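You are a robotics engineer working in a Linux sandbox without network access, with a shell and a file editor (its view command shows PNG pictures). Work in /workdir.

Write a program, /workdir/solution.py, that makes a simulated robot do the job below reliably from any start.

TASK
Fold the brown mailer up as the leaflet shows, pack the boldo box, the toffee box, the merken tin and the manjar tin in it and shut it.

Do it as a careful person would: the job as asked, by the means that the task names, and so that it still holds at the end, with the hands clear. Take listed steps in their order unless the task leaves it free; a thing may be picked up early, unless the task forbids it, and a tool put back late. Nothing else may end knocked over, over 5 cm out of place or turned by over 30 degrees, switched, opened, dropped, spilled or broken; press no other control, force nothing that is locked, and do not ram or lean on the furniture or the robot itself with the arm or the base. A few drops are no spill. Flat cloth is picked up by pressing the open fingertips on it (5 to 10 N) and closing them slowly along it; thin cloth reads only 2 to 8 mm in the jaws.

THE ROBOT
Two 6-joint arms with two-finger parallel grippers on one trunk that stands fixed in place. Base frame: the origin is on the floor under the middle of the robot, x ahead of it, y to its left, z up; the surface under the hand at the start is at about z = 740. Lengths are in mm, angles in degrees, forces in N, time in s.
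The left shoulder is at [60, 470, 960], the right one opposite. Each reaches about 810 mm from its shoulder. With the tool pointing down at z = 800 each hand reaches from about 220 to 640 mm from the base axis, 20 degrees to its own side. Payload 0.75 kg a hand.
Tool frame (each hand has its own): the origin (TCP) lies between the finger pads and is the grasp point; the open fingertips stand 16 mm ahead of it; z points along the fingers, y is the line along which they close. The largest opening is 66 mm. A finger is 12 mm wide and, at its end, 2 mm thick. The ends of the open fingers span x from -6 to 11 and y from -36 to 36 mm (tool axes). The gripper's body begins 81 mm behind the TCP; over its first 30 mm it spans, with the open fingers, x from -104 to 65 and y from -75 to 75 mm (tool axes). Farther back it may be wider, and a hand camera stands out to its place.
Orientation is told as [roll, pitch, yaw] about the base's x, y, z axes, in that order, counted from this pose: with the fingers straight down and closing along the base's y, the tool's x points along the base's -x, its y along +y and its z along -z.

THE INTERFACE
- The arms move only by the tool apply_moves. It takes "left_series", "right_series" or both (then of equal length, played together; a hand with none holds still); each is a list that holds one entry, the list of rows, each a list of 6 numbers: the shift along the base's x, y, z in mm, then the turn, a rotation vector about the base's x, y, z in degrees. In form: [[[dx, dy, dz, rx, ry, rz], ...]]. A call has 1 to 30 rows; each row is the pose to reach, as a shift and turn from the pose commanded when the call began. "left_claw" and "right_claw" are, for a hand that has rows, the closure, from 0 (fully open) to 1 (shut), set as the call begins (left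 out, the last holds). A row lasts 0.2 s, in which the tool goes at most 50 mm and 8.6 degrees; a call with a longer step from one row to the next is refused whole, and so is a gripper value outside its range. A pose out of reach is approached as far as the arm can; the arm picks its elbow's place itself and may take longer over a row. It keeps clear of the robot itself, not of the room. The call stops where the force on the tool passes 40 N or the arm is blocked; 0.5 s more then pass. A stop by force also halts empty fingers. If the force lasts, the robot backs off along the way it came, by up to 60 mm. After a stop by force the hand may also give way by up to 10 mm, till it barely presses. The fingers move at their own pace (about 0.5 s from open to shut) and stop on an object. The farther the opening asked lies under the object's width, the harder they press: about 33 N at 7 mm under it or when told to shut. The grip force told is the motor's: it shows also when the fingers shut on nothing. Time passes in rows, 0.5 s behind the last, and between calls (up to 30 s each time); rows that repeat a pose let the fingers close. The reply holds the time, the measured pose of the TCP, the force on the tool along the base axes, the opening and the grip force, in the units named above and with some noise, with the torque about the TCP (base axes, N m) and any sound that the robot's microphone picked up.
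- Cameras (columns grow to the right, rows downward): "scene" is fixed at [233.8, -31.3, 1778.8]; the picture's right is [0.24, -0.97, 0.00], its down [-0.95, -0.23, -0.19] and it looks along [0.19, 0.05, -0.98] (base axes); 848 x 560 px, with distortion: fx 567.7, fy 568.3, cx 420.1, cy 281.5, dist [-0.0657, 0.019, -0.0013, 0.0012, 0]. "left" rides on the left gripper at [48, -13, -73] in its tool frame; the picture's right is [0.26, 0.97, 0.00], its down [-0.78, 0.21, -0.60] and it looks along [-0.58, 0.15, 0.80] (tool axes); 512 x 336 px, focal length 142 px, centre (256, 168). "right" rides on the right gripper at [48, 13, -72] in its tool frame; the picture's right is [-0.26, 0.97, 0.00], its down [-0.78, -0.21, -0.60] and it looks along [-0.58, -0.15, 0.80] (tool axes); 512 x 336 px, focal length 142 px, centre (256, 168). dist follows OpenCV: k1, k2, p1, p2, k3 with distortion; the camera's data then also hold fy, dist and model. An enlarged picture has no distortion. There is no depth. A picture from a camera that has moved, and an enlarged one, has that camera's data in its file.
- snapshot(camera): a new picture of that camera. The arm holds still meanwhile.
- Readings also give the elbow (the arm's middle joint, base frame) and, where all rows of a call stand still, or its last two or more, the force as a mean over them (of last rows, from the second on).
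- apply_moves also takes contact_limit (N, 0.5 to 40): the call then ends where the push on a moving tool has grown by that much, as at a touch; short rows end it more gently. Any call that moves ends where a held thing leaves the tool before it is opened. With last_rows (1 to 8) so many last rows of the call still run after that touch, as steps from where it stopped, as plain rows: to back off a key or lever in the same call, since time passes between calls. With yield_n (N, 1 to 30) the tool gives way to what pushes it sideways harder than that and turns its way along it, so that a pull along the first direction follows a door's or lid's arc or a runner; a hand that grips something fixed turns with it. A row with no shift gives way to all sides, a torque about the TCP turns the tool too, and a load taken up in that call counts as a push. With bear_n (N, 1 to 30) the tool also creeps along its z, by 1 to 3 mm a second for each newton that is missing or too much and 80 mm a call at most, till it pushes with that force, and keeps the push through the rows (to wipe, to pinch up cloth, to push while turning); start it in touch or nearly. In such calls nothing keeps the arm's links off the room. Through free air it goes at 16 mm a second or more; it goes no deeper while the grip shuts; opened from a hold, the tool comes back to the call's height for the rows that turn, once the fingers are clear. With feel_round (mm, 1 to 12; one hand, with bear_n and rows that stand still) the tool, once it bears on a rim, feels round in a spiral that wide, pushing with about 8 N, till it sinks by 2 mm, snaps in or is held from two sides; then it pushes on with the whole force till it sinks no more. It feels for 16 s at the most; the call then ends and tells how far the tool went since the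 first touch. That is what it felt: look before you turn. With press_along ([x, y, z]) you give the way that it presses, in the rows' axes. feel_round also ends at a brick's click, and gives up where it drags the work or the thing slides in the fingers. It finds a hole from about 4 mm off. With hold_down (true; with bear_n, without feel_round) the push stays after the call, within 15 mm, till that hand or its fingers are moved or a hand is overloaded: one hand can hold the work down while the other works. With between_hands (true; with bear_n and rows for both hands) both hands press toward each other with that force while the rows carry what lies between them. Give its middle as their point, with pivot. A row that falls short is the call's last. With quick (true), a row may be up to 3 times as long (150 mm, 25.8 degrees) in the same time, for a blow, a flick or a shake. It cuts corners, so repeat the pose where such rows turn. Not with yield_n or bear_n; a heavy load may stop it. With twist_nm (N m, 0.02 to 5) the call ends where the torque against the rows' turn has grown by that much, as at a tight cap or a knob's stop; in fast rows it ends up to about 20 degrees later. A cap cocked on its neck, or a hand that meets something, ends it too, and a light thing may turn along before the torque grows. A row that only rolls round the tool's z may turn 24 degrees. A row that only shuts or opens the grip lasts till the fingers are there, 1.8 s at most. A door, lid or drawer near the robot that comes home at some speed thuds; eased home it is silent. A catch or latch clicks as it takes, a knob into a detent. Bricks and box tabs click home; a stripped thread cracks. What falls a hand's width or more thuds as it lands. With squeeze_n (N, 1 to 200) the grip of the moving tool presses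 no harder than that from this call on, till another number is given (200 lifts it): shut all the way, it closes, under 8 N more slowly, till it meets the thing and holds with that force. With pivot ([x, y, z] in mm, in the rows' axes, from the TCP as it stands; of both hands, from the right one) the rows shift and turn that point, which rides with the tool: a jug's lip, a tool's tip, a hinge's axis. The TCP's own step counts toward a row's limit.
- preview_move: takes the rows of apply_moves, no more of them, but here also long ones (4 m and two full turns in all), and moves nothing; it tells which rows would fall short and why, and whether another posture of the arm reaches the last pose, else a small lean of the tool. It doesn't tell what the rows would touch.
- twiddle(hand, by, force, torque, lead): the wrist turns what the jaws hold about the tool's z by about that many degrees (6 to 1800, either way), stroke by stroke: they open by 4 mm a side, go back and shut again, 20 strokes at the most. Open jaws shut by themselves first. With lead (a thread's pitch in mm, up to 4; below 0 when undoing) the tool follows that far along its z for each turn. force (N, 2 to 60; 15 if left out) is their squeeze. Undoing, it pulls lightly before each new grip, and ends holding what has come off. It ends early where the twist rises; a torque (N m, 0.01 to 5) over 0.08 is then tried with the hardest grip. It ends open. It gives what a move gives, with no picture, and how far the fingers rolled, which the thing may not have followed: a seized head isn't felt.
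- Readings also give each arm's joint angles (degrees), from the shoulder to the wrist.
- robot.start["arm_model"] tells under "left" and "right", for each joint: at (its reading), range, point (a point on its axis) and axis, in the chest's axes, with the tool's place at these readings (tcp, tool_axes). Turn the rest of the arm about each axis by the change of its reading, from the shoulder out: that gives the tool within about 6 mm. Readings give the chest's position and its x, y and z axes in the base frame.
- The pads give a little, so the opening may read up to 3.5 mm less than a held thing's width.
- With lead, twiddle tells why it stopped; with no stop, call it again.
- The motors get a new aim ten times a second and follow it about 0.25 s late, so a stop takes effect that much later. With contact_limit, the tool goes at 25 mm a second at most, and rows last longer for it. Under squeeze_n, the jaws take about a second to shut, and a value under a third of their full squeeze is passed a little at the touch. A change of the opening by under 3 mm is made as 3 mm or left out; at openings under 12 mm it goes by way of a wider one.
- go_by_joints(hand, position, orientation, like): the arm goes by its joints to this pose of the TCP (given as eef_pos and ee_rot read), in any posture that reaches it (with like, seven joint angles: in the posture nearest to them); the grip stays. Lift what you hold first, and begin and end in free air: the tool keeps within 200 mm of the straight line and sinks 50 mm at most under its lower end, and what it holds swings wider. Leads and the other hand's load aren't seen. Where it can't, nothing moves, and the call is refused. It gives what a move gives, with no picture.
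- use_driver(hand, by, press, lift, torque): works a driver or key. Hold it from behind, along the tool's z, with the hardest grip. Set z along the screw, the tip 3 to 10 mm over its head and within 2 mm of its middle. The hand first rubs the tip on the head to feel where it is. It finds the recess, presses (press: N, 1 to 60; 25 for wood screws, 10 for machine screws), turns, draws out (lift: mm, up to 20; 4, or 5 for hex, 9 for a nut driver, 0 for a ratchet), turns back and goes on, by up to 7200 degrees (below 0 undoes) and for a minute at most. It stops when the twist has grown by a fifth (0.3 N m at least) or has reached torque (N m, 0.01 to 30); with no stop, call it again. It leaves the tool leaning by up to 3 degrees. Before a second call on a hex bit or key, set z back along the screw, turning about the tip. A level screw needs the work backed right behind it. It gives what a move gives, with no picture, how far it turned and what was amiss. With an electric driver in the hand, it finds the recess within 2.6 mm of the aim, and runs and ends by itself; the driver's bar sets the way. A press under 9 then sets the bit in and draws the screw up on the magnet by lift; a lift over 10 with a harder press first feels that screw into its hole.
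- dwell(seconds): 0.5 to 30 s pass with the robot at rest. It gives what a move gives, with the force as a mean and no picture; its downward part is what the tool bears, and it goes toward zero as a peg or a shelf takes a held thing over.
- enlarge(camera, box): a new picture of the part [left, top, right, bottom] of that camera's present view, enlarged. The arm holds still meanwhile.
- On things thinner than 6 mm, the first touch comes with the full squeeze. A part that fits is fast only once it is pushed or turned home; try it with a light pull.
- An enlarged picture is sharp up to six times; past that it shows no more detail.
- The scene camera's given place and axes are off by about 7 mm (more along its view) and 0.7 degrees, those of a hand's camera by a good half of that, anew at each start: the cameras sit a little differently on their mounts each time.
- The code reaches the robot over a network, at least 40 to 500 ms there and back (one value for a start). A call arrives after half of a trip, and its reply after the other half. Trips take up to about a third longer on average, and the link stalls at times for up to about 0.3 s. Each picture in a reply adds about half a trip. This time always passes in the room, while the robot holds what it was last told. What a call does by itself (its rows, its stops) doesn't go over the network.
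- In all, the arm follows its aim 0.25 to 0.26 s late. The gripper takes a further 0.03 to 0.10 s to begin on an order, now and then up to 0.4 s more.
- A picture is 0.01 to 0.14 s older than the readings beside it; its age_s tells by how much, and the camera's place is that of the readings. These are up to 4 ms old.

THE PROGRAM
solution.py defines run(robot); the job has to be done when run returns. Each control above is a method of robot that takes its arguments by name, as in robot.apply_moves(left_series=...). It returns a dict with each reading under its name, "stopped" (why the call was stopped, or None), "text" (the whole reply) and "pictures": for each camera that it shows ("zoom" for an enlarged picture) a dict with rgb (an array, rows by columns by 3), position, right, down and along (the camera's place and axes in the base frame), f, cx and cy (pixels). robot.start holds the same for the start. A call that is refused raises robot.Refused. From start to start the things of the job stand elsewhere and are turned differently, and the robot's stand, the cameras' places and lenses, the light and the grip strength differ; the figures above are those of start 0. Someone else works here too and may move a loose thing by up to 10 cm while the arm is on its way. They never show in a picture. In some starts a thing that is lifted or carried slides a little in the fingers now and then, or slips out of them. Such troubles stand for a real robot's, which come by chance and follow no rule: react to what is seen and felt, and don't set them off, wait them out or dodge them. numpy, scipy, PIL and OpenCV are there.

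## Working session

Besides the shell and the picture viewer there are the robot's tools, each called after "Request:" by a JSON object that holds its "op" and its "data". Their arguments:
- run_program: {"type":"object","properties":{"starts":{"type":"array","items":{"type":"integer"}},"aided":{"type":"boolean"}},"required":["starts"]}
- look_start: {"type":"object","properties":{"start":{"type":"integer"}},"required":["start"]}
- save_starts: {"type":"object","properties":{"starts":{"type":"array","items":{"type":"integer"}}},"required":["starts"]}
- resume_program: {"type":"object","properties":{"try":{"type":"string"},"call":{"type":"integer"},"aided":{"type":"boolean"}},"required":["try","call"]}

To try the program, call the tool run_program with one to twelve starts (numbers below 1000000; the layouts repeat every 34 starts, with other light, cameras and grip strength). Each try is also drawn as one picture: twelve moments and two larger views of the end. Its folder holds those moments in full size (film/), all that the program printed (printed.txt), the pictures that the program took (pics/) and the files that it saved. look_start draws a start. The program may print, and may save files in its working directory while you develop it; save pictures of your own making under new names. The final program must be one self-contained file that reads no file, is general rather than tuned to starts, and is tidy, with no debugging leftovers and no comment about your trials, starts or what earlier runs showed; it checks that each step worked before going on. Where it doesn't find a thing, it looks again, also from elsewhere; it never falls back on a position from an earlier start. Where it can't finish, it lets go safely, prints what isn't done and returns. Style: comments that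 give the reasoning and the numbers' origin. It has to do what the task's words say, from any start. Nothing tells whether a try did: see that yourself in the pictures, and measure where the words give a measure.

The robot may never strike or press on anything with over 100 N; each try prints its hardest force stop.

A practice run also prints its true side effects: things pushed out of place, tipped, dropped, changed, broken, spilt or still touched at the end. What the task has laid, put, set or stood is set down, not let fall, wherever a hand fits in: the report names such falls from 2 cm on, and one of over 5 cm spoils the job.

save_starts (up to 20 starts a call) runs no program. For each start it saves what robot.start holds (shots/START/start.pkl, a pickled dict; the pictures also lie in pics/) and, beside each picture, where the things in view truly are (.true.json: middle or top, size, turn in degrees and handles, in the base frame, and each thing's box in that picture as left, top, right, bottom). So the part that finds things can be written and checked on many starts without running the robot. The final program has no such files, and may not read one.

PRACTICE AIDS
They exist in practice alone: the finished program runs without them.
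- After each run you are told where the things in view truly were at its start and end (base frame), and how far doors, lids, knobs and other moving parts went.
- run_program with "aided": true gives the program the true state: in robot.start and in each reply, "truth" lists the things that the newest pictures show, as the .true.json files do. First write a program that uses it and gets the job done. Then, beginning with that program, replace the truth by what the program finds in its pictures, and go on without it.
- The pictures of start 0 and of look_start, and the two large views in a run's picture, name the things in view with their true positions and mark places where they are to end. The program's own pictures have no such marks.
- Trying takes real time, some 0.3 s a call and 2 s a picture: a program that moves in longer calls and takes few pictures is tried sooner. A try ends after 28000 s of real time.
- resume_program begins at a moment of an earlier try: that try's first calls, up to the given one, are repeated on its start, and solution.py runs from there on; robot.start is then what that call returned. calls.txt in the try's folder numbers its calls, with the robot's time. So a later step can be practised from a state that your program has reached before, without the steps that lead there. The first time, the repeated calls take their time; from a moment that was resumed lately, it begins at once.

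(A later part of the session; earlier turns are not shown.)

```bash
cd /workdir; ls; ls dev src runs | head -150
```

```text
dev
pics
runs
shots
solution.py
src
start0
tmp
dev:
_e.py
_t.py
an1.py
an2.py
an3.py
an4.py
an5.py
an6.py
cal_off.py
dog.py
e1.py
e10.py
e11.py
e12.py
e13.py
e14.py
e15.py
e16.py
e17.py
e2.py
e3.py
e4.py
e5.py
e6.py
e7.py
e8.py
e9.py
fix.pkl
fric.pkl
handpic.py
harness.py
ikpart.py
kin.py
lab.py
last.sh
mk.py
mont.py
off.py
plan.py
truevsread.pkl
vis0.py
x0.py
x1.py
x2.py

runs:
003_start10
004_start35
005_start20
006_start20
007_start20
008_start14
008_start20
008_start23
009_start14
009_start20
009_start23
010_start20
011_start20
012_start20
013_start20
014_start20
015_start20
016_start20
017_start20
018_start20
019_start20
020_start20
021_start20
022_start20
023_start20
024_start20
025_start20
026_start20
027_start20
028_start23
029_start23
030_start23
031_start23
032_start23
033_start23
034_start23
035_start23
036_start23
037_start23
038_start23
039_start23
040_start23
041_start23
042_start23

src:
p1_base.py
p2_model.py
```

```bash
cd /workdir; cat src/p1_base.py; cat src/p2_model.py
```

```text
import cv2
import numpy as np
from scipy.ndimage import map_coordinates
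from scipy.spatial.transform import Rotation

X, Y, Z = np.eye(3)
DOWN = np.diag([-1.0, 1, -1])       # tool axes with the fingers straight down, closing along y
TIP = np.array([2.5, 0, 16.0])      # midway between the fingertips, in tool axes
HANDS = ('left', 'right')
SIDE = {'left': 1, 'right': -1}


class Failed(Exception):
    """A step could not be done; the text says which."""


def vec(*a):
    return np.array(a, float)


def unit(v):
    return v / np.linalg.norm(v)


def rot(axis, deg=1.0):
    """Rotation matrix of the rotation vector axis * deg (degrees)."""
    x, y, z = np.radians(np.asarray(axis, float) * deg)
    a = (x * x + y * y + z * z) ** 0.5 + 1e-12
    k = np.array([[0, -z, y], [z, 0, -x], [-y, x, 0]]) / a
    return np.eye(3) + np.sin(a) * k + (1 - np.cos(a)) * k @ k


def rvec(R):
    return np.degrees(Rotation.from_matrix(R).as_rotvec())


def cross(a, b):
    return a[..., [1, 2, 0]] * b[..., [2, 0, 1]] - a[..., [2, 0, 1]] * b[..., [1, 2, 0]]


def refine(misses, x, prior, spread, tolerances):
    """Gauss-Newton steps on misses (in units of their noise), with x held near its prior. Each step
    discounts the misses beyond its tolerance. Returns x and its remaining spread."""
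    for tolerance in tolerances:
        r = misses(x)
        J = np.column_stack([(misses(x + 0.01 * step) - r) / 0.01 for step in np.diag(spread)])
        weight = 1 / (1 + (r / tolerance) ** 2)
        inverse = np.linalg.inv(J.T @ (weight[:, None] * J) + np.eye(len(x)))
        x = x - spread * (inverse @ (J.T @ (weight * r) + (x - prior) / spread))
    return x, spread * np.sqrt(np.diag(inverse))


def tool(azimuth, tilt, spin=0.0):
    """Tool axes with the fingers tilted from straight down toward the azimuth, then spun about
    themselves. With no spin the jaws close sideways, at +-90 in the plane of the tilt."""
    return rot(Z, azimuth) @ rot(Y, -tilt) @ DOWN @ rot(Z, spin)


def given_pose(picture):
    """A camera's place and its axes (right, down, along) as the robot tells them."""
    axes = np.column_stack([picture['right'], picture['down'], picture['along']])
    return np.array(picture['position'], float), Rotation.from_matrix(axes).as_matrix()


# ---------------------------------------------------------------- the arms

class Arm:
    """One arm: where its tool truly is for given readings, and what to command to get there."""

    JOINTS = [0, 1, 3, 4, 5, 6]     # the third of the seven listed joints is a dummy
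    # Corrections to the readings, with their expected size: joint zeros (deg), give under
    # gravity (deg per N m), the hand camera's seat (mm, deg) and the arm's foot (mm, deg).
    PRIOR = np.r_[np.zeros(6), 0, 0.25, 0.2, 0, 0, np.zeros(12)]
    SPREAD = np.r_[1, 1, 1, 3, 3, 3, 0.1, 0.2, 0.3, 0.3, 0.3, 3, 3, 3, 0.4, 0.4, 0.4, 10, 10, 10, 0.6, 0.6, 0.6]
    GIVE = vec(0.7, 0.16, 0.14, 0.85, 0.35, 2.0)     # of the joints' servos, degrees per N m

    def __init__(self, hand, start):
        model = start['arm_model'][hand]
        chest = np.array(start['chest position'], float)
        self.hand = hand
        self.zero = np.array(model['at'])[self.JOINTS]
        self.range = np.array(model['range'])[self.JOINTS]
        self.points = np.array(model['point'])[self.JOINTS] + chest
        self.axes = np.array([unit(a) for a in np.array(model['axis'])[self.JOINTS]])
        self.tcp = np.array(model['tcp']) + chest
        self.tcp_axes = Rotation.from_matrix(np.array(model['tool_axes']).T).as_matrix()
        self.fix = self.PRIOR.copy()
        self.offset = (-8 * Z, np.eye(3))       # the robot itself allows for about so much sag
        self.read(start)
        self.restart()

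    def chain(self, q):
        """Tip, tool axes, Jacobian (per degree) and gravity torques at joint angles q."""
        R, t, A, P = np.eye(3), np.zeros(3), np.zeros((6, 3)), np.zeros((6, 3))
        for i in range(6):
            A[i], P[i] = R @ self.axes[i], R @ self.points[i] + t
            r = rot(self.axes[i], q[i] - self.zero[i])
            t, R = t + R @ (self.points[i] - r @ self.points[i]), R @ r
        tcp, R = R @ self.tcp + t, R @ self.tcp_axes
        tip = tcp + R @ TIP
        # Link masses (kg) and their middles, estimated for an arm of this size.
        mass = vec(0, 0.8, 0.35, 0.4, 0.15, 0.65)
        middle = np.array([P[0], 0.3 * P[1] + 0.7 * P[2], (P[2] + P[3]) / 2, (P[3] + P[4]) / 2,
                           P[4] + 45 * R[:, 2], tcp + R @ vec(-15, 0, -105)])
        lever = np.cumsum((mass[:, None] * middle)[::-1], 0)[::-1] - np.cumsum(mass[::-1])[::-1, None] * P
        gravity = 9.81e-3 * (A * cross(lever, -Z)).sum(1)
        return tip, R, np.vstack([np.radians(cross(A, tip - P)).T, A.T]), gravity

    def true(self, q, fix=None):
        """Like chain, for where the tool truly is when the joints read q."""
        fix = self.fix if fix is None else fix
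        gravity = self.chain(q)[3]
        tip, R, J, _ = self.chain(q + fix[:6] + np.r_[0, fix[6:11]] * gravity)
        foot, turn = self.points[1], rot(fix[20:23])
        return foot + turn @ (tip - foot) + fix[17:20], turn @ R, J, gravity

    @staticmethod
    def solve(model, tip, R, q):
        """Joint angles near q at which the model reaches the pose, or None."""
        for _ in range(25):
            p, Q, J, _ = model(q)
            miss = np.r_[tip - p, rvec(R @ Q.T)]
            if np.abs(miss).max() < 0.02:
                return q
            step = np.linalg.solve(J.T @ J + 1e-5 * np.eye(6), J.T @ miss)
            q = q + step * min(1, 25 / np.abs(step).max())
        return None

    def reach(self, tip, R, q):
        """Joint readings for a true pose, or None if it lies within 4 degrees of a joint's stop."""
        q = self.solve(self.true, tip, R, q)
        inside = q is not None and (q > self.range[:, 0] + 4).all() and (q < self.range[:, 1] - 4).all()
        return q if inside else None

    def read(self, reply):
        R = Rotation.from_euler('xyz', reply[self.hand + '_ee_rot'], degrees=True).as_matrix() @ DOWN
        self.reading = (np.array(reply[self.hand + '_eef_pos']) + R @ TIP, R)
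        joints = np.array(reply[self.hand + '_joint angles'])[self.JOINTS]
        q = self.solve(self.chain, *self.reading, joints)
        self.q = joints if q is None else q
        self.tip, self.R = self.true(self.q)[:2]
        self.force = np.array(reply[self.hand + '_contact_force'])
        self.width = reply[self.hand + '_gripper_width']

    def restart(self):
        """Take the present pose as the commanded one, as the robot does after a stop."""
        self.command = self.reading
        self.aim, self.push = (self.tip, self.R), np.zeros(3)
        self.aim_q, self.strain, self.drag = self.q.copy(), np.zeros(6), np.zeros(6)

    def strain_for(self, q, push):
        """How far the soft joints must be commanded beyond q for the tip to push with that force."""
        return self.GIVE * (np.degrees(self.chain(q)[2][:3].T) @ push / 1000)

    def command_for(self, q, strain, drag):
        """The pose to command so that the joints come to rest at q. Each joint stops short by its
        friction on the side it comes from (drag, -1 to 1) and sags under gravity. The numbers
        (degrees, and degrees per N m) were fitted to readings of free moves."""
        gravity = self.chain(q)[3]
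        friction = vec(0.09, 0.28 + 0.07 * abs(gravity[1]), 0.45, 0.22, 0.2, 0.18)
        tip, R = self.chain(q + strain + friction * drag - vec(0, 0.15, 0.07, 0.4, 0.25, 0) * gravity)[:2]
        return tip + self.offset[0], self.offset[1] @ R

    def learn(self):
        """In free air, what is left between aim and pose is an offset of the command."""
        tip, R = self.chain(self.aim_q)[:2]
        self.offset = (self.offset[0] + tip - self.reading[0], R @ self.reading[1].T @ self.offset[1])
        self.aim_q = self.q.copy()

    def seat(self, picture):
        """The hand camera's nominal place and axes, from the tip and in tool axes."""
        tip, R = self.reading
        place, axes = given_pose(picture)
        return R.T @ (place - tip), R.T @ axes

    def camera(self, q, seat, fix=None):
        """The hand camera's true place and axes."""
        fix = self.fix if fix is None else fix
        tip, R = self.true(q, fix)[:2]
        return tip + R @ (seat[0] + fix[11:14]), R @ rot(fix[14:17]) @ seat[1]

    def calibrate(self, sights):
        """Fit the corrections to (joints, seat, measured camera pose); returns the misses in mm."""
        def misses(fix):
            poses = [(self.camera(q, seat, fix), seen) for q, seat, seen in sights]
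            return np.array([np.r_[p - seen[0], 3 * rvec(R @ seen[1].T)] for (p, R), seen in poses])

        # A picture places the camera to about 0.4 mm; one degree counts as 3 mm.
        self.fix = refine(lambda f: misses(f).ravel() / 0.4, self.fix, self.PRIOR, self.SPREAD, (30, 4, 2.5, 2.5))[0]
        self.tip, self.R = self.true(self.q)[:2]
        self.aim = self.true(self.aim_q)[:2]
        return np.linalg.norm(misses(self.fix), axis=1)


class Rig:
    """Moves the fingertips along paths given in true coordinates."""

    def __init__(self, robot):
        self.robot = robot
        self.arm = {h: Arm(h, robot.start) for h in HANDS}

    def take(self, reply):
        if 'left_eef_pos' in reply:
            for arm in self.arm.values():
                arm.read(reply)
        return reply

    def plan(self, ways, speed):
        """Rows for each hand. A way point is (tip, axes) or (tip, axes, force to push with);
        None keeps the tip or the axes as they are."""
        last = {h: (a.aim, a.push, a.aim_q, a.strain, a.drag) for h, a in self.arm.items() if h in ways}
        rows = {h: [] for h in ways}
        for i in range(max(len(w) for w in ways.values())):
            legs = {}
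            for h, way in ways.items():
                (p0, R0), f0 = last[h][:2]
                p1, R1, f1 = (*way[min(i, len(way) - 1)], np.zeros(3))[:3]
                legs[h] = (np.zeros(3) if p1 is None else p1 - p0, np.zeros(3) if R1 is None else rvec(R1 @ R0.T), f1 - f0)
            # A row lasts 0.2 s; 6.5 degrees leave room under the limit of 8.6 for friction's share.
            count = max(max(np.linalg.norm(leg, axis=1) / (0.2 * speed, 6.5, 5)) for leg in legs.values())
            count = max(1, int(np.ceil(count - 1e-6)))
            for h, (shift, turn, rise) in legs.items():
                for _ in range(count):
                    (p, R), push, q0, strain0, drag = last[h]
                    pose, push = (p + shift / count, rot(turn, 1 / count) @ R), push + rise / count
                    q = self.arm[h].reach(*pose, q0)
                    if q is None:
                        raise Failed(f'the {h} hand cannot reach {np.round(pose[0])}')
                    strain = self.arm[h].strain_for(q, push)
                    last[h] = (pose, push, q, strain, np.clip(drag + (q + strain - q0 - strain0) / 0.04, -1, 1))
                    rows[h].append(last[h])
        return rows

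    def move(self, ways, speed=150, claw=None, hold=0, free=False, **options):
        """Play way points of one or both hands; returns why the robot stopped, or None.
        free says that the move ends touching nothing, so its miss can be learned from."""
        rows = self.plan(ways, speed)
        steps = {h: [(row, self.arm[h].command_for(*row[2:])) for row in r + r[-1:] * hold] for h, r in rows.items()}
        steps = self.within_limits(steps)
        for first in range(0, len(next(iter(steps.values()))), 30):
            call = dict(options)
            for h, step in steps.items():
                tip, R = self.arm[h].command
                call[h + '_series'] = [[np.r_[p - Q @ TIP - tip + R @ TIP, rvec(Q @ R.T)].tolist()
                                        for _, (p, Q) in step[first:first + 30]]]
                if claw and h in claw:
                    call[h + '_claw'] = float(claw[h])
            reply = self.take(self.robot.apply_moves(**call))
            if reply['stopped'] or 'out of reach' in reply['text']:
                for arm in self.arm.values():
                    arm.restart()
                return reply['stopped'] or 'out of reach'
            for h, step in steps.items():
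                arm = self.arm[h]
                (arm.aim, arm.push, arm.aim_q, arm.strain, arm.drag), arm.command = step[first:first + 30][-1]
        for h in (ways if free is True else free or ()):
            self.arm[h].learn()
        return None

    def within_limits(self, steps):
        """Split the rows that the corrections have made longer than 50 mm or 8.6 degrees."""
        out = {h: [] for h in steps}
        last = {h: self.arm[h].command for h in steps}
        for both in zip(*steps.values()):
            legs = {h: (p - last[h][0], rvec(R @ last[h][1].T)) for h, (_, (p, R)) in zip(steps, both)}
            parts = 1 + int(max(max(np.linalg.norm(d) / 46, np.linalg.norm(w) / 8.4) for d, w in legs.values()))
            for h, (row, command) in zip(steps, both):
                out[h] += [(row, (last[h][0] + legs[h][0] * k / parts, rot(legs[h][1], k / parts) @ last[h][1]))
                           for k in range(1, parts + 1)]
                last[h] = command
        return out

    def settle(self, hands, within=0.8):
        """Repeat the last aim in free air till the tips are that close to it."""
        for _ in range(3):
            off = [h for h in hands if np.linalg.norm(self.arm[h].tip - self.arm[h].aim[0]) > within]
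            if not off:
                break
            self.move({h: [(None, None)] for h in off}, free=True)

    def picture(self, camera):
        return self.take(self.robot.snapshot(camera=camera))['pictures'][camera]

# ---------------------------------------------------------------- the mailer

# Flat blank, measured in enlarged pictures: u runs from the floor's middle toward the lid, v to the
# left, w up from the card's middle plane. A panel: its parent, a point and the direction of its
# crease (a positive turn folds it up), and its outline; the left half is given, the right mirrored.
CARD = 2.8
FRONT, LID, TUCK, TUCK_END = 56.5, 115.4, 225.0, 276.5          # creases along u
WING, EAR, OUTER, TOP, INNER, INNER_END = 91.8, 99.8, 103.4, 162.3, 169.0, 224.5    # along v
FRONT_END = 114.0
ACROSS = {
    'floor': (None, None, None, [(FRONT, OUTER), (-FRONT, OUTER)]),
    'front': ('floor', (-FRONT, 0), Y, [(-FRONT, EAR), (-FRONT_END, EAR), (-FRONT_END, 11), (-106, 7), (-104, 0)]),
    'back': ('floor', (FRONT, 0), -Y, [(LID, EAR), (FRONT, EAR)]),
    'lid': ('back', (LID, 0), -Y, [(TUCK, WING), (LID, WING)]),
    'tuck': ('lid', (TUCK, 0), -Y, [(TUCK_END, 66), (274.9, 74), (270.3, 80.8), (263.5, 85.4), (255.5, 87), (TUCK, 87)]),
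}
SIDEWAYS = {
    'front ear': ('front', (0, EAR), X, [(-59.5, EAR), (-59.5, 146.5), (-64, 151), (-97, 151), (-111, 127), (-112.5, EAR)]),
    'back ear': ('back', (0, EAR), X, [(112.5, EAR), (111, 127), (97, 151), (64, 151), (59.5, 146.5), (59.5, EAR)]),
    'outer': ('floor', (0, OUTER), X, [(57.5, OUTER), (57.5, TOP), (-57.5, TOP), (-57.5, OUTER)]),
    'top': ('outer', (0, TOP), X, [(53.5, TOP), (53.5, INNER), (-53.5, INNER), (-53.5, TOP)]),
    'inner': ('top', (0, INNER), X, [(53.2, INNER), (50, INNER_END), (-50, INNER_END), (-53.2, INNER)]),
    'wing': ('lid', (0, WING), X, [(218, WING), (200, 141), (164, 141), (141, 127), (129.5, 116.5), (122, 107), (116.5, WING)]),
}


def all_panels():
    panels = {}
    for name, (parent, point, axis, half) in ACROSS.items():
        panels[name] = (parent, point, axis, np.array(half + [(u, -v) for u, v in half[::-1] if v]))
    for hand, s in SIDE.items():
        for name, (parent, point, axis, outline) in SIDEWAYS.items():
            parent = parent if parent in ACROSS else f'{hand} {parent}'
            panels[f'{hand} {name}'] = (parent, (0, s * point[1]), s * axis, np.array(outline[::s]) * (1, s))
    return panels


PANELS = all_panels()


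class Mailer:
    """Where the mailer lies and how far each crease is folded."""

    def __init__(self, origin, yaw, folds=None):
        self.origin, self.yaw = np.array(origin, float), yaw       # the table under the floor's middle
        self.folds = {name: 0.0 for name in PANELS if name != 'floor'} | (folds or {})

    def but(self, folds):
        return Mailer(self.origin, self.yaw, self.folds | folds)

    def at(self, u, v, z=0.0):
        """A point given in the mailer's own axes, z above the table."""
        return self.origin + rot(Z, self.yaw) @ vec(u, v, z)

    def along(self, u, v, z=0.0):
        return rot(Z, self.yaw) @ vec(u, v, z)

    def own(self, point):
        return rot(Z, -self.yaw) @ (point - self.origin)

    def frame(self, name):
        """Turn and shift that take a panel's flat (u, v, w) to the base frame."""
        parent, point, axis, _ = PANELS[name]
        if parent is None:
            return rot(Z, self.yaw), self.origin + CARD / 2 * Z
        R, t = self.frame(parent)
        turn, point = rot(axis, self.folds[name]), vec(*point, 0)
        return R @ turn, t + R @ (point - turn @ point)

    def on(self, name, u, v, w=0.0):
        R, t = self.frame(name)
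        return R @ vec(u, v, w) + t
```

```bash
cd /workdir/dev; for f in x0.py x1.py x2.py e16.py e17.py e13.py mk.py dog.py last.sh; do echo "#### $f"; cat $f; done
```

```text
#### x0.py
def lean(m, az, tilt, s):
    """tool for the hand of side s; az: direction the fingers point to, in the mailer's axes; jaws close in the plane of the tilt"""
    return tool(m.yaw + az, tilt, -90 * s)
def finger(point, R, width, outward):
    return point - R[:, 1] * np.sign(R[:, 1] @ outward) * width / 2
HAND = {1: 'left', -1: 'right'}
def mover(rig):
    def go(tag, ways, speed=100, **k):
        r = rig.move(ways, speed, **k); m = truth_mailer()
        log(f'[{CALLS[0]}]', tag, *[f"{h[0]} {m.own(rig.arm[h].tip)} e {rig.arm[h].tip - rig.arm[h].aim[0]} F {np.round(rig.arm[h].force).astype(int)} w{rig.arm[h].width:.0f}" for h in ways],
            '|', m.origin[:2], m.yaw, TRUTH['brown mailer']['tilt'], ' '.join(f'{short(k)}={v:.0f}' for k, v in m.folds.items() if abs(v) > 1.5))
        return r
    return go
#### x1.py
def low(R, width=0):
    return 8 * abs(R[2, 0]) + (width / 2 + 2) * abs(R[2, 1])
def hold(go, m, H, u, v, R, force=15):
    go('above', {H: [(m.at(u, v, 30), R)]}, 200, claw={H: 1}, free=True)
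    go('hold', {H: [(m.at(u, v, CARD + low(R)), None), (None, None, -force * Z)]}, 60)
class Flap:
    def __init__(s, hinge, out, L, R): s.hinge, s.out, s.L, s.R = hinge, out, L, R
    def pad(s, h, z, push=np.zeros(3)):
        return (finger(s.hinge + h * s.out + (z + 8 * abs(s.R[2, 0])) * Z, s.R, 66, s.out), s.R, push)
    def arc(s, th, f=8, d=0):
        c, n = np.cos(np.radians(th)), np.sin(np.radians(th))
        return s.pad(s.L * c + 1.4 * n, 1.4 + s.L * n - 1.4 * c - d, -f * (c * s.out + n * Z))
    def where(s, arm):
        p = arm.tip + arm.R[:, 1] * np.sign(arm.R[:, 1] @ s.out) * 33 - s.hinge; h, z = p @ s.out, p[2] - 8 * abs(s.R[2, 0]); return f'(r {np.hypot(h, z - 1.4) - s.L:.1f} z {z:.1f} a {np.degrees(np.arctan2(z, h)):.0f})'
def padlift(rig, go, flaps, top=42, F=8):
    def each(f): return {h: f(k) for h, k in flaps.items()}
    def where(): log('   at', *[k.where(rig.arm[h]) for h, k in flaps.items()])
    go('above', each(lambda k: [k.pad(k.L + 3, 40)]), 200, claw=each(lambda k: 0), free=list(flaps))
    go('pre', each(lambda k: [k.pad(k.L + 3, 10)]), free=list(flaps))
    go('touch', each(lambda k: [k.pad(k.L + 3, 0), k.pad(k.L + 3, 0, -5 * Z)]), 40); where()
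    go('push', each(lambda k: [k.pad(k.L, 0, -6 * Z - 5 * k.out), k.pad(k.L, 0, -6 * Z - F * k.out)]), 40); where()
    if STEP:
        for t in (0, 4, 8, 14, 20, 30, 40, top + 8): go(f'lift{t}', each(lambda k: [k.arc(t, F)]), 40); where()
    else: go('lift', each(lambda k: [k.arc(t, F) for t in np.arange(0, top + 11, 4)]), 40, hold=3); where()
    go('off', each(lambda k: [k.arc(top, F), k.arc(top - 8, 5), k.arc(top - 16, 2), k.pad(k.L + 7, k.L * 0.35), k.pad(k.L + 7, 5)]), 40)
STEP = False
def begin(robot):
    rig = Rig(robot); c = TRUTH['brown mailer']['centre']; n = {313: 20, 358: 23, 333: 14}[int(c[0])]
    for h in HANDS:
        a = rig.arm[h]; a.fix = np.array(FIX[n][h]); a.read(robot.start); a.restart()
    rig.move({h: [(vec(330, 250 * s, 900), DOWN)] for h, s in SIDE.items()}, 200, free=True)
    rig.picture('scene')
    return rig
#### x2.py
def edgeroll(rig, go, h, P, o, L, R0, th0, tops, S=15, N=16, b=5, wait=0, release=True):
    """P: point on the crease at the table; o: outward; L: crease to edge"""
    a = cross(o, Z); c, n = np.cos(np.radians(th0)), np.sin(np.radians(th0))
    edge = L * c + 1.4 * n; w0 = min(66, edge + b + 3.5 + 8 * n); pre = -3.5 if th0 < 5 else 0
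    B = P - (b + 1) * o + (CARD + 7 * abs(R0[2, 0]) + (1.2 if pre else 0)) * Z
    def pose(r, w, push=0, up=0, slip=0):
        T = rot(a, r); return (B + slip * o + T @ ((w / 2 + 1) * o + up * Z), T @ R0, -push * Z)
    go('over', {h: [pose(pre, w0, 0, 90)]}, 200, claw={h: 1 - w0 / 66}, squeeze_n=200)
    go('above', {h: [pose(pre, w0, 0, 20 + L * n)]}, 150, free=[h])
    go('pre', {h: [pose(pre, w0, 0, 8)]}, 60, free=[h])
    go('down', {h: [pose(pre, w0), pose(pre, w0, N)]}, 40)
    w = edge + b - 2
    go('shut', {h: [pose(pre, w, N, 0, 1)]}, 40, claw={h: 1 - (edge - 7) / 66}, squeeze_n=S, hold=5)
    if pre: B = B - 1.2 * Z
    for r in tops:
        w = rig.arm[h].width + 2; slip = np.clip(edge + b - w, 0, b)
        if go(f'roll{r}', {h: [pose(x, w, N, 0, slip) for x in np.linspace(pre, r, 5)[1:]]}, 60): break
        pre = r
        log('      T', LAST['r'][h + '_wrist_torque'], 'rot err', rvec(rig.arm[h].R @ rig.arm[h].aim[1].T))
    if wait: go('held', {h: [(None, None, -N * Z)]}, hold=int(wait * 5) - 1)
    if release:
        back = (0.57 if wait else 0.5) * (th0 + pre) - th0 + 2
        w = rig.arm[h].width + 2; slip = np.clip(edge + b - w, 0, b)
        go('back', {h: [pose(x, w, N, 0, slip) for x in np.linspace(pre, back, 5)[1:]] + [pose(back, w, 6, 0, slip)]}, 60)
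        w1 = min(66, w + 8)
        go('open', {h: [pose(back, w1, 0, 1, slip - 2)]}, 60, claw={h: 1 - w1 / 66}, hold=3)
        go('up', {h: [pose(back, w1, 0, 70, slip - 2)]}, 100)
    return pose
def faceroll(rig, go, h, P, o, L, R0, th0, tops, r=15, N=10, wait=0):
    a = cross(o, Z); H = P + 1.4 * Z; c, n = np.cos(np.radians(th0)), np.sin(np.radians(th0))
    def pose(th, push=0, up=0):
        T = rot(a, th - 90); return (H + T @ ((r + up) * Z), T @ R0, -push * Z)
    w0 = min(66, (L - r) * c + 26); mid = (L + r) / 2 * c
    go('over', {h: [(H + mid * o + 95 * Z, R0)]}, 200, claw={h: 1 - w0 / 66}, squeeze_n=200, free=[h])
    go('down', {h: [(H + mid * o + r * Z, R0)]}, 80, free=[h])
    go('shut', {h: [pose(90)]}, 25, claw={h: 1}, hold=4)
    th = 90
    for t in tops:
        if go(f'roll{t}', {h: [pose(x, N) for x in np.linspace(th, t, 5)[1:]]}, 60): break
        th = t; log('      T', LAST['r'][h + '_wrist_torque'], 'rot err', rvec(rig.arm[h].R @ rig.arm[h].aim[1].T))
    rig.take(rig.robot.dwell(seconds=wait)); go('held', {h: [pose(th, N)]})
    go('back', {h: [pose(x, N) for x in np.linspace(th, 88, 6)[1:]] + [pose(88)]}, 60)
    go('open', {h: [pose(85)]}, 60, claw={h: 1 - 24 / 66}, hold=3)
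    go('up', {h: [pose(85, 0, 70)]}, 100)
#### e16.py
LIMIT = 700
@guarded
def run(robot):
    rig = restore(robot); go = mover(rig); m = truth_mailer()
    s = -1; W = HAND[s]
    go('away', {'left': [(vec(330, 400, 940), DOWN)]}, 200)
    for k in range(3):
        m = truth_mailer()
        edgeroll(rig, go, W, m.at(-FRONT, 75 * s), m.along(-1, 0), 57.5, rot(m.along(1, 0), -s * 15) @ tool(m.yaw, 0, 90 * s), m.folds['front'], (20, 40, 54), wait=6)
        mark(f'f{k}', rig)
    zoom(rig, m.at(0, 0, 50), 200)
#### e17.py
LIMIT = 700
@guarded
def run(robot):
    rig = restore(robot); go = mover(rig); m = truth_mailer()
    s = -1; W = HAND[s]
    faceroll(rig, go, W, m.at(-FRONT, 70 * s), m.along(-1, 0), 57.5, rot(m.along(1, 0), -s * 15) @ tool(m.yaw, 0, 90 * s), m.folds['front'], (110, 130, 138, 144), r=20, wait=29)
    mark('front', rig)
    zoom(rig, m.at(0, 0, 50), 200)
#### e13.py
LIMIT = 700
@guarded
def run(robot):
    rig = restore(robot); go = mover(rig); m = truth_mailer()
    s = -1; W = HAND[s]
    go('away', {'left': [(vec(330, 400, 940), DOWN)]}, 200)
    edgeroll(rig, go, W, m.at(FRONT, 111 * s), m.along(1, 0), 55.4, tool(m.yaw, 0, 90 * s), 0, (15, 30, 45, 55), wait=15, back=28)
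    mark('b1', rig); m = truth_mailer()
    zoom(rig, m.at(0, 0, 50), 200)
    edgeroll(rig, go, W, m.at(FRONT, 122 * s), m.along(1, 0), 54.7, tool(m.yaw, 0, 90 * s), m.folds['back'], (15, 30, 45, 55), wait=15, back=15)
    mark('b2', rig)
    zoom(rig, m.at(0, 0, 50), 200)
#### mk.py
"""mk.py experiment.py [rundir mark]: builds ../solution.py"""
import sys,glob,pickle,base64,os
os.chdir('/workdir/dev')
parts=[open(f).read() for f in sorted(glob.glob('../src/p*.py'))]+[open('harness.py').read()]
fix=pickle.load(open('fix.pkl','rb'))
parts.append('FIX = '+repr({s:{h:[round(float(x),3) for x in v] for h,v in d.items()} for s,d in fix.items()})+'\n')
if len(sys.argv)>2:
    d=sys.argv[2]; d=d if os.path.isdir(d) else glob.glob(f'../runs/{d}*')[0]
    n,b=pickle.load(open(d+'/marks.pkl','rb'))[sys.argv[3]]
    parts.append(f'RESUME = ({n}, {base64.b64encode(b)!r})\n'); print('resume',os.path.basename(d),'call',n)
else: parts.append('RESUME = None\n')
parts+=[open(sys.argv[1]).read(),open('dog.py').read()]
src='\n'.join(parts); compile(src,'solution.py','exec'); open('../solution.py','w').write(src)
#### dog.py

import threading as _th, os as _os, sys as _sys, time as _time, faulthandler as _fh
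_inner_run = run
def run(robot):
    """practice only: end the process if it computes for 120 s without a call, or runs past the limit"""
    beat = [_time.time()]; t0 = _time.time()
    class Watched:
        def __getattr__(s, k):
            f = getattr(robot, k)
            if k in ('start', 'Refused'): return f
            def g(*a, **kw):
                beat[0] = None
                try: return f(*a, **kw)
                finally: beat[0] = _time.time()
            return g
    def dog():
        while True:
            _time.sleep(2); b = beat[0]
            if (b and _time.time() - b > 120) or _time.time() - t0 > globals().get('LIMIT', 900):
                _fh.dump_traceback(file=open('dog.txt', 'w')); _os._exit(3)
    _th.Thread(target=dog, daemon=True).start()
    _inner_run(Watched())
#### last.sh
#!/bin/bash
ls -d /workdir/runs/*/ | sort -V | tail -${1:-1} | head -1
```

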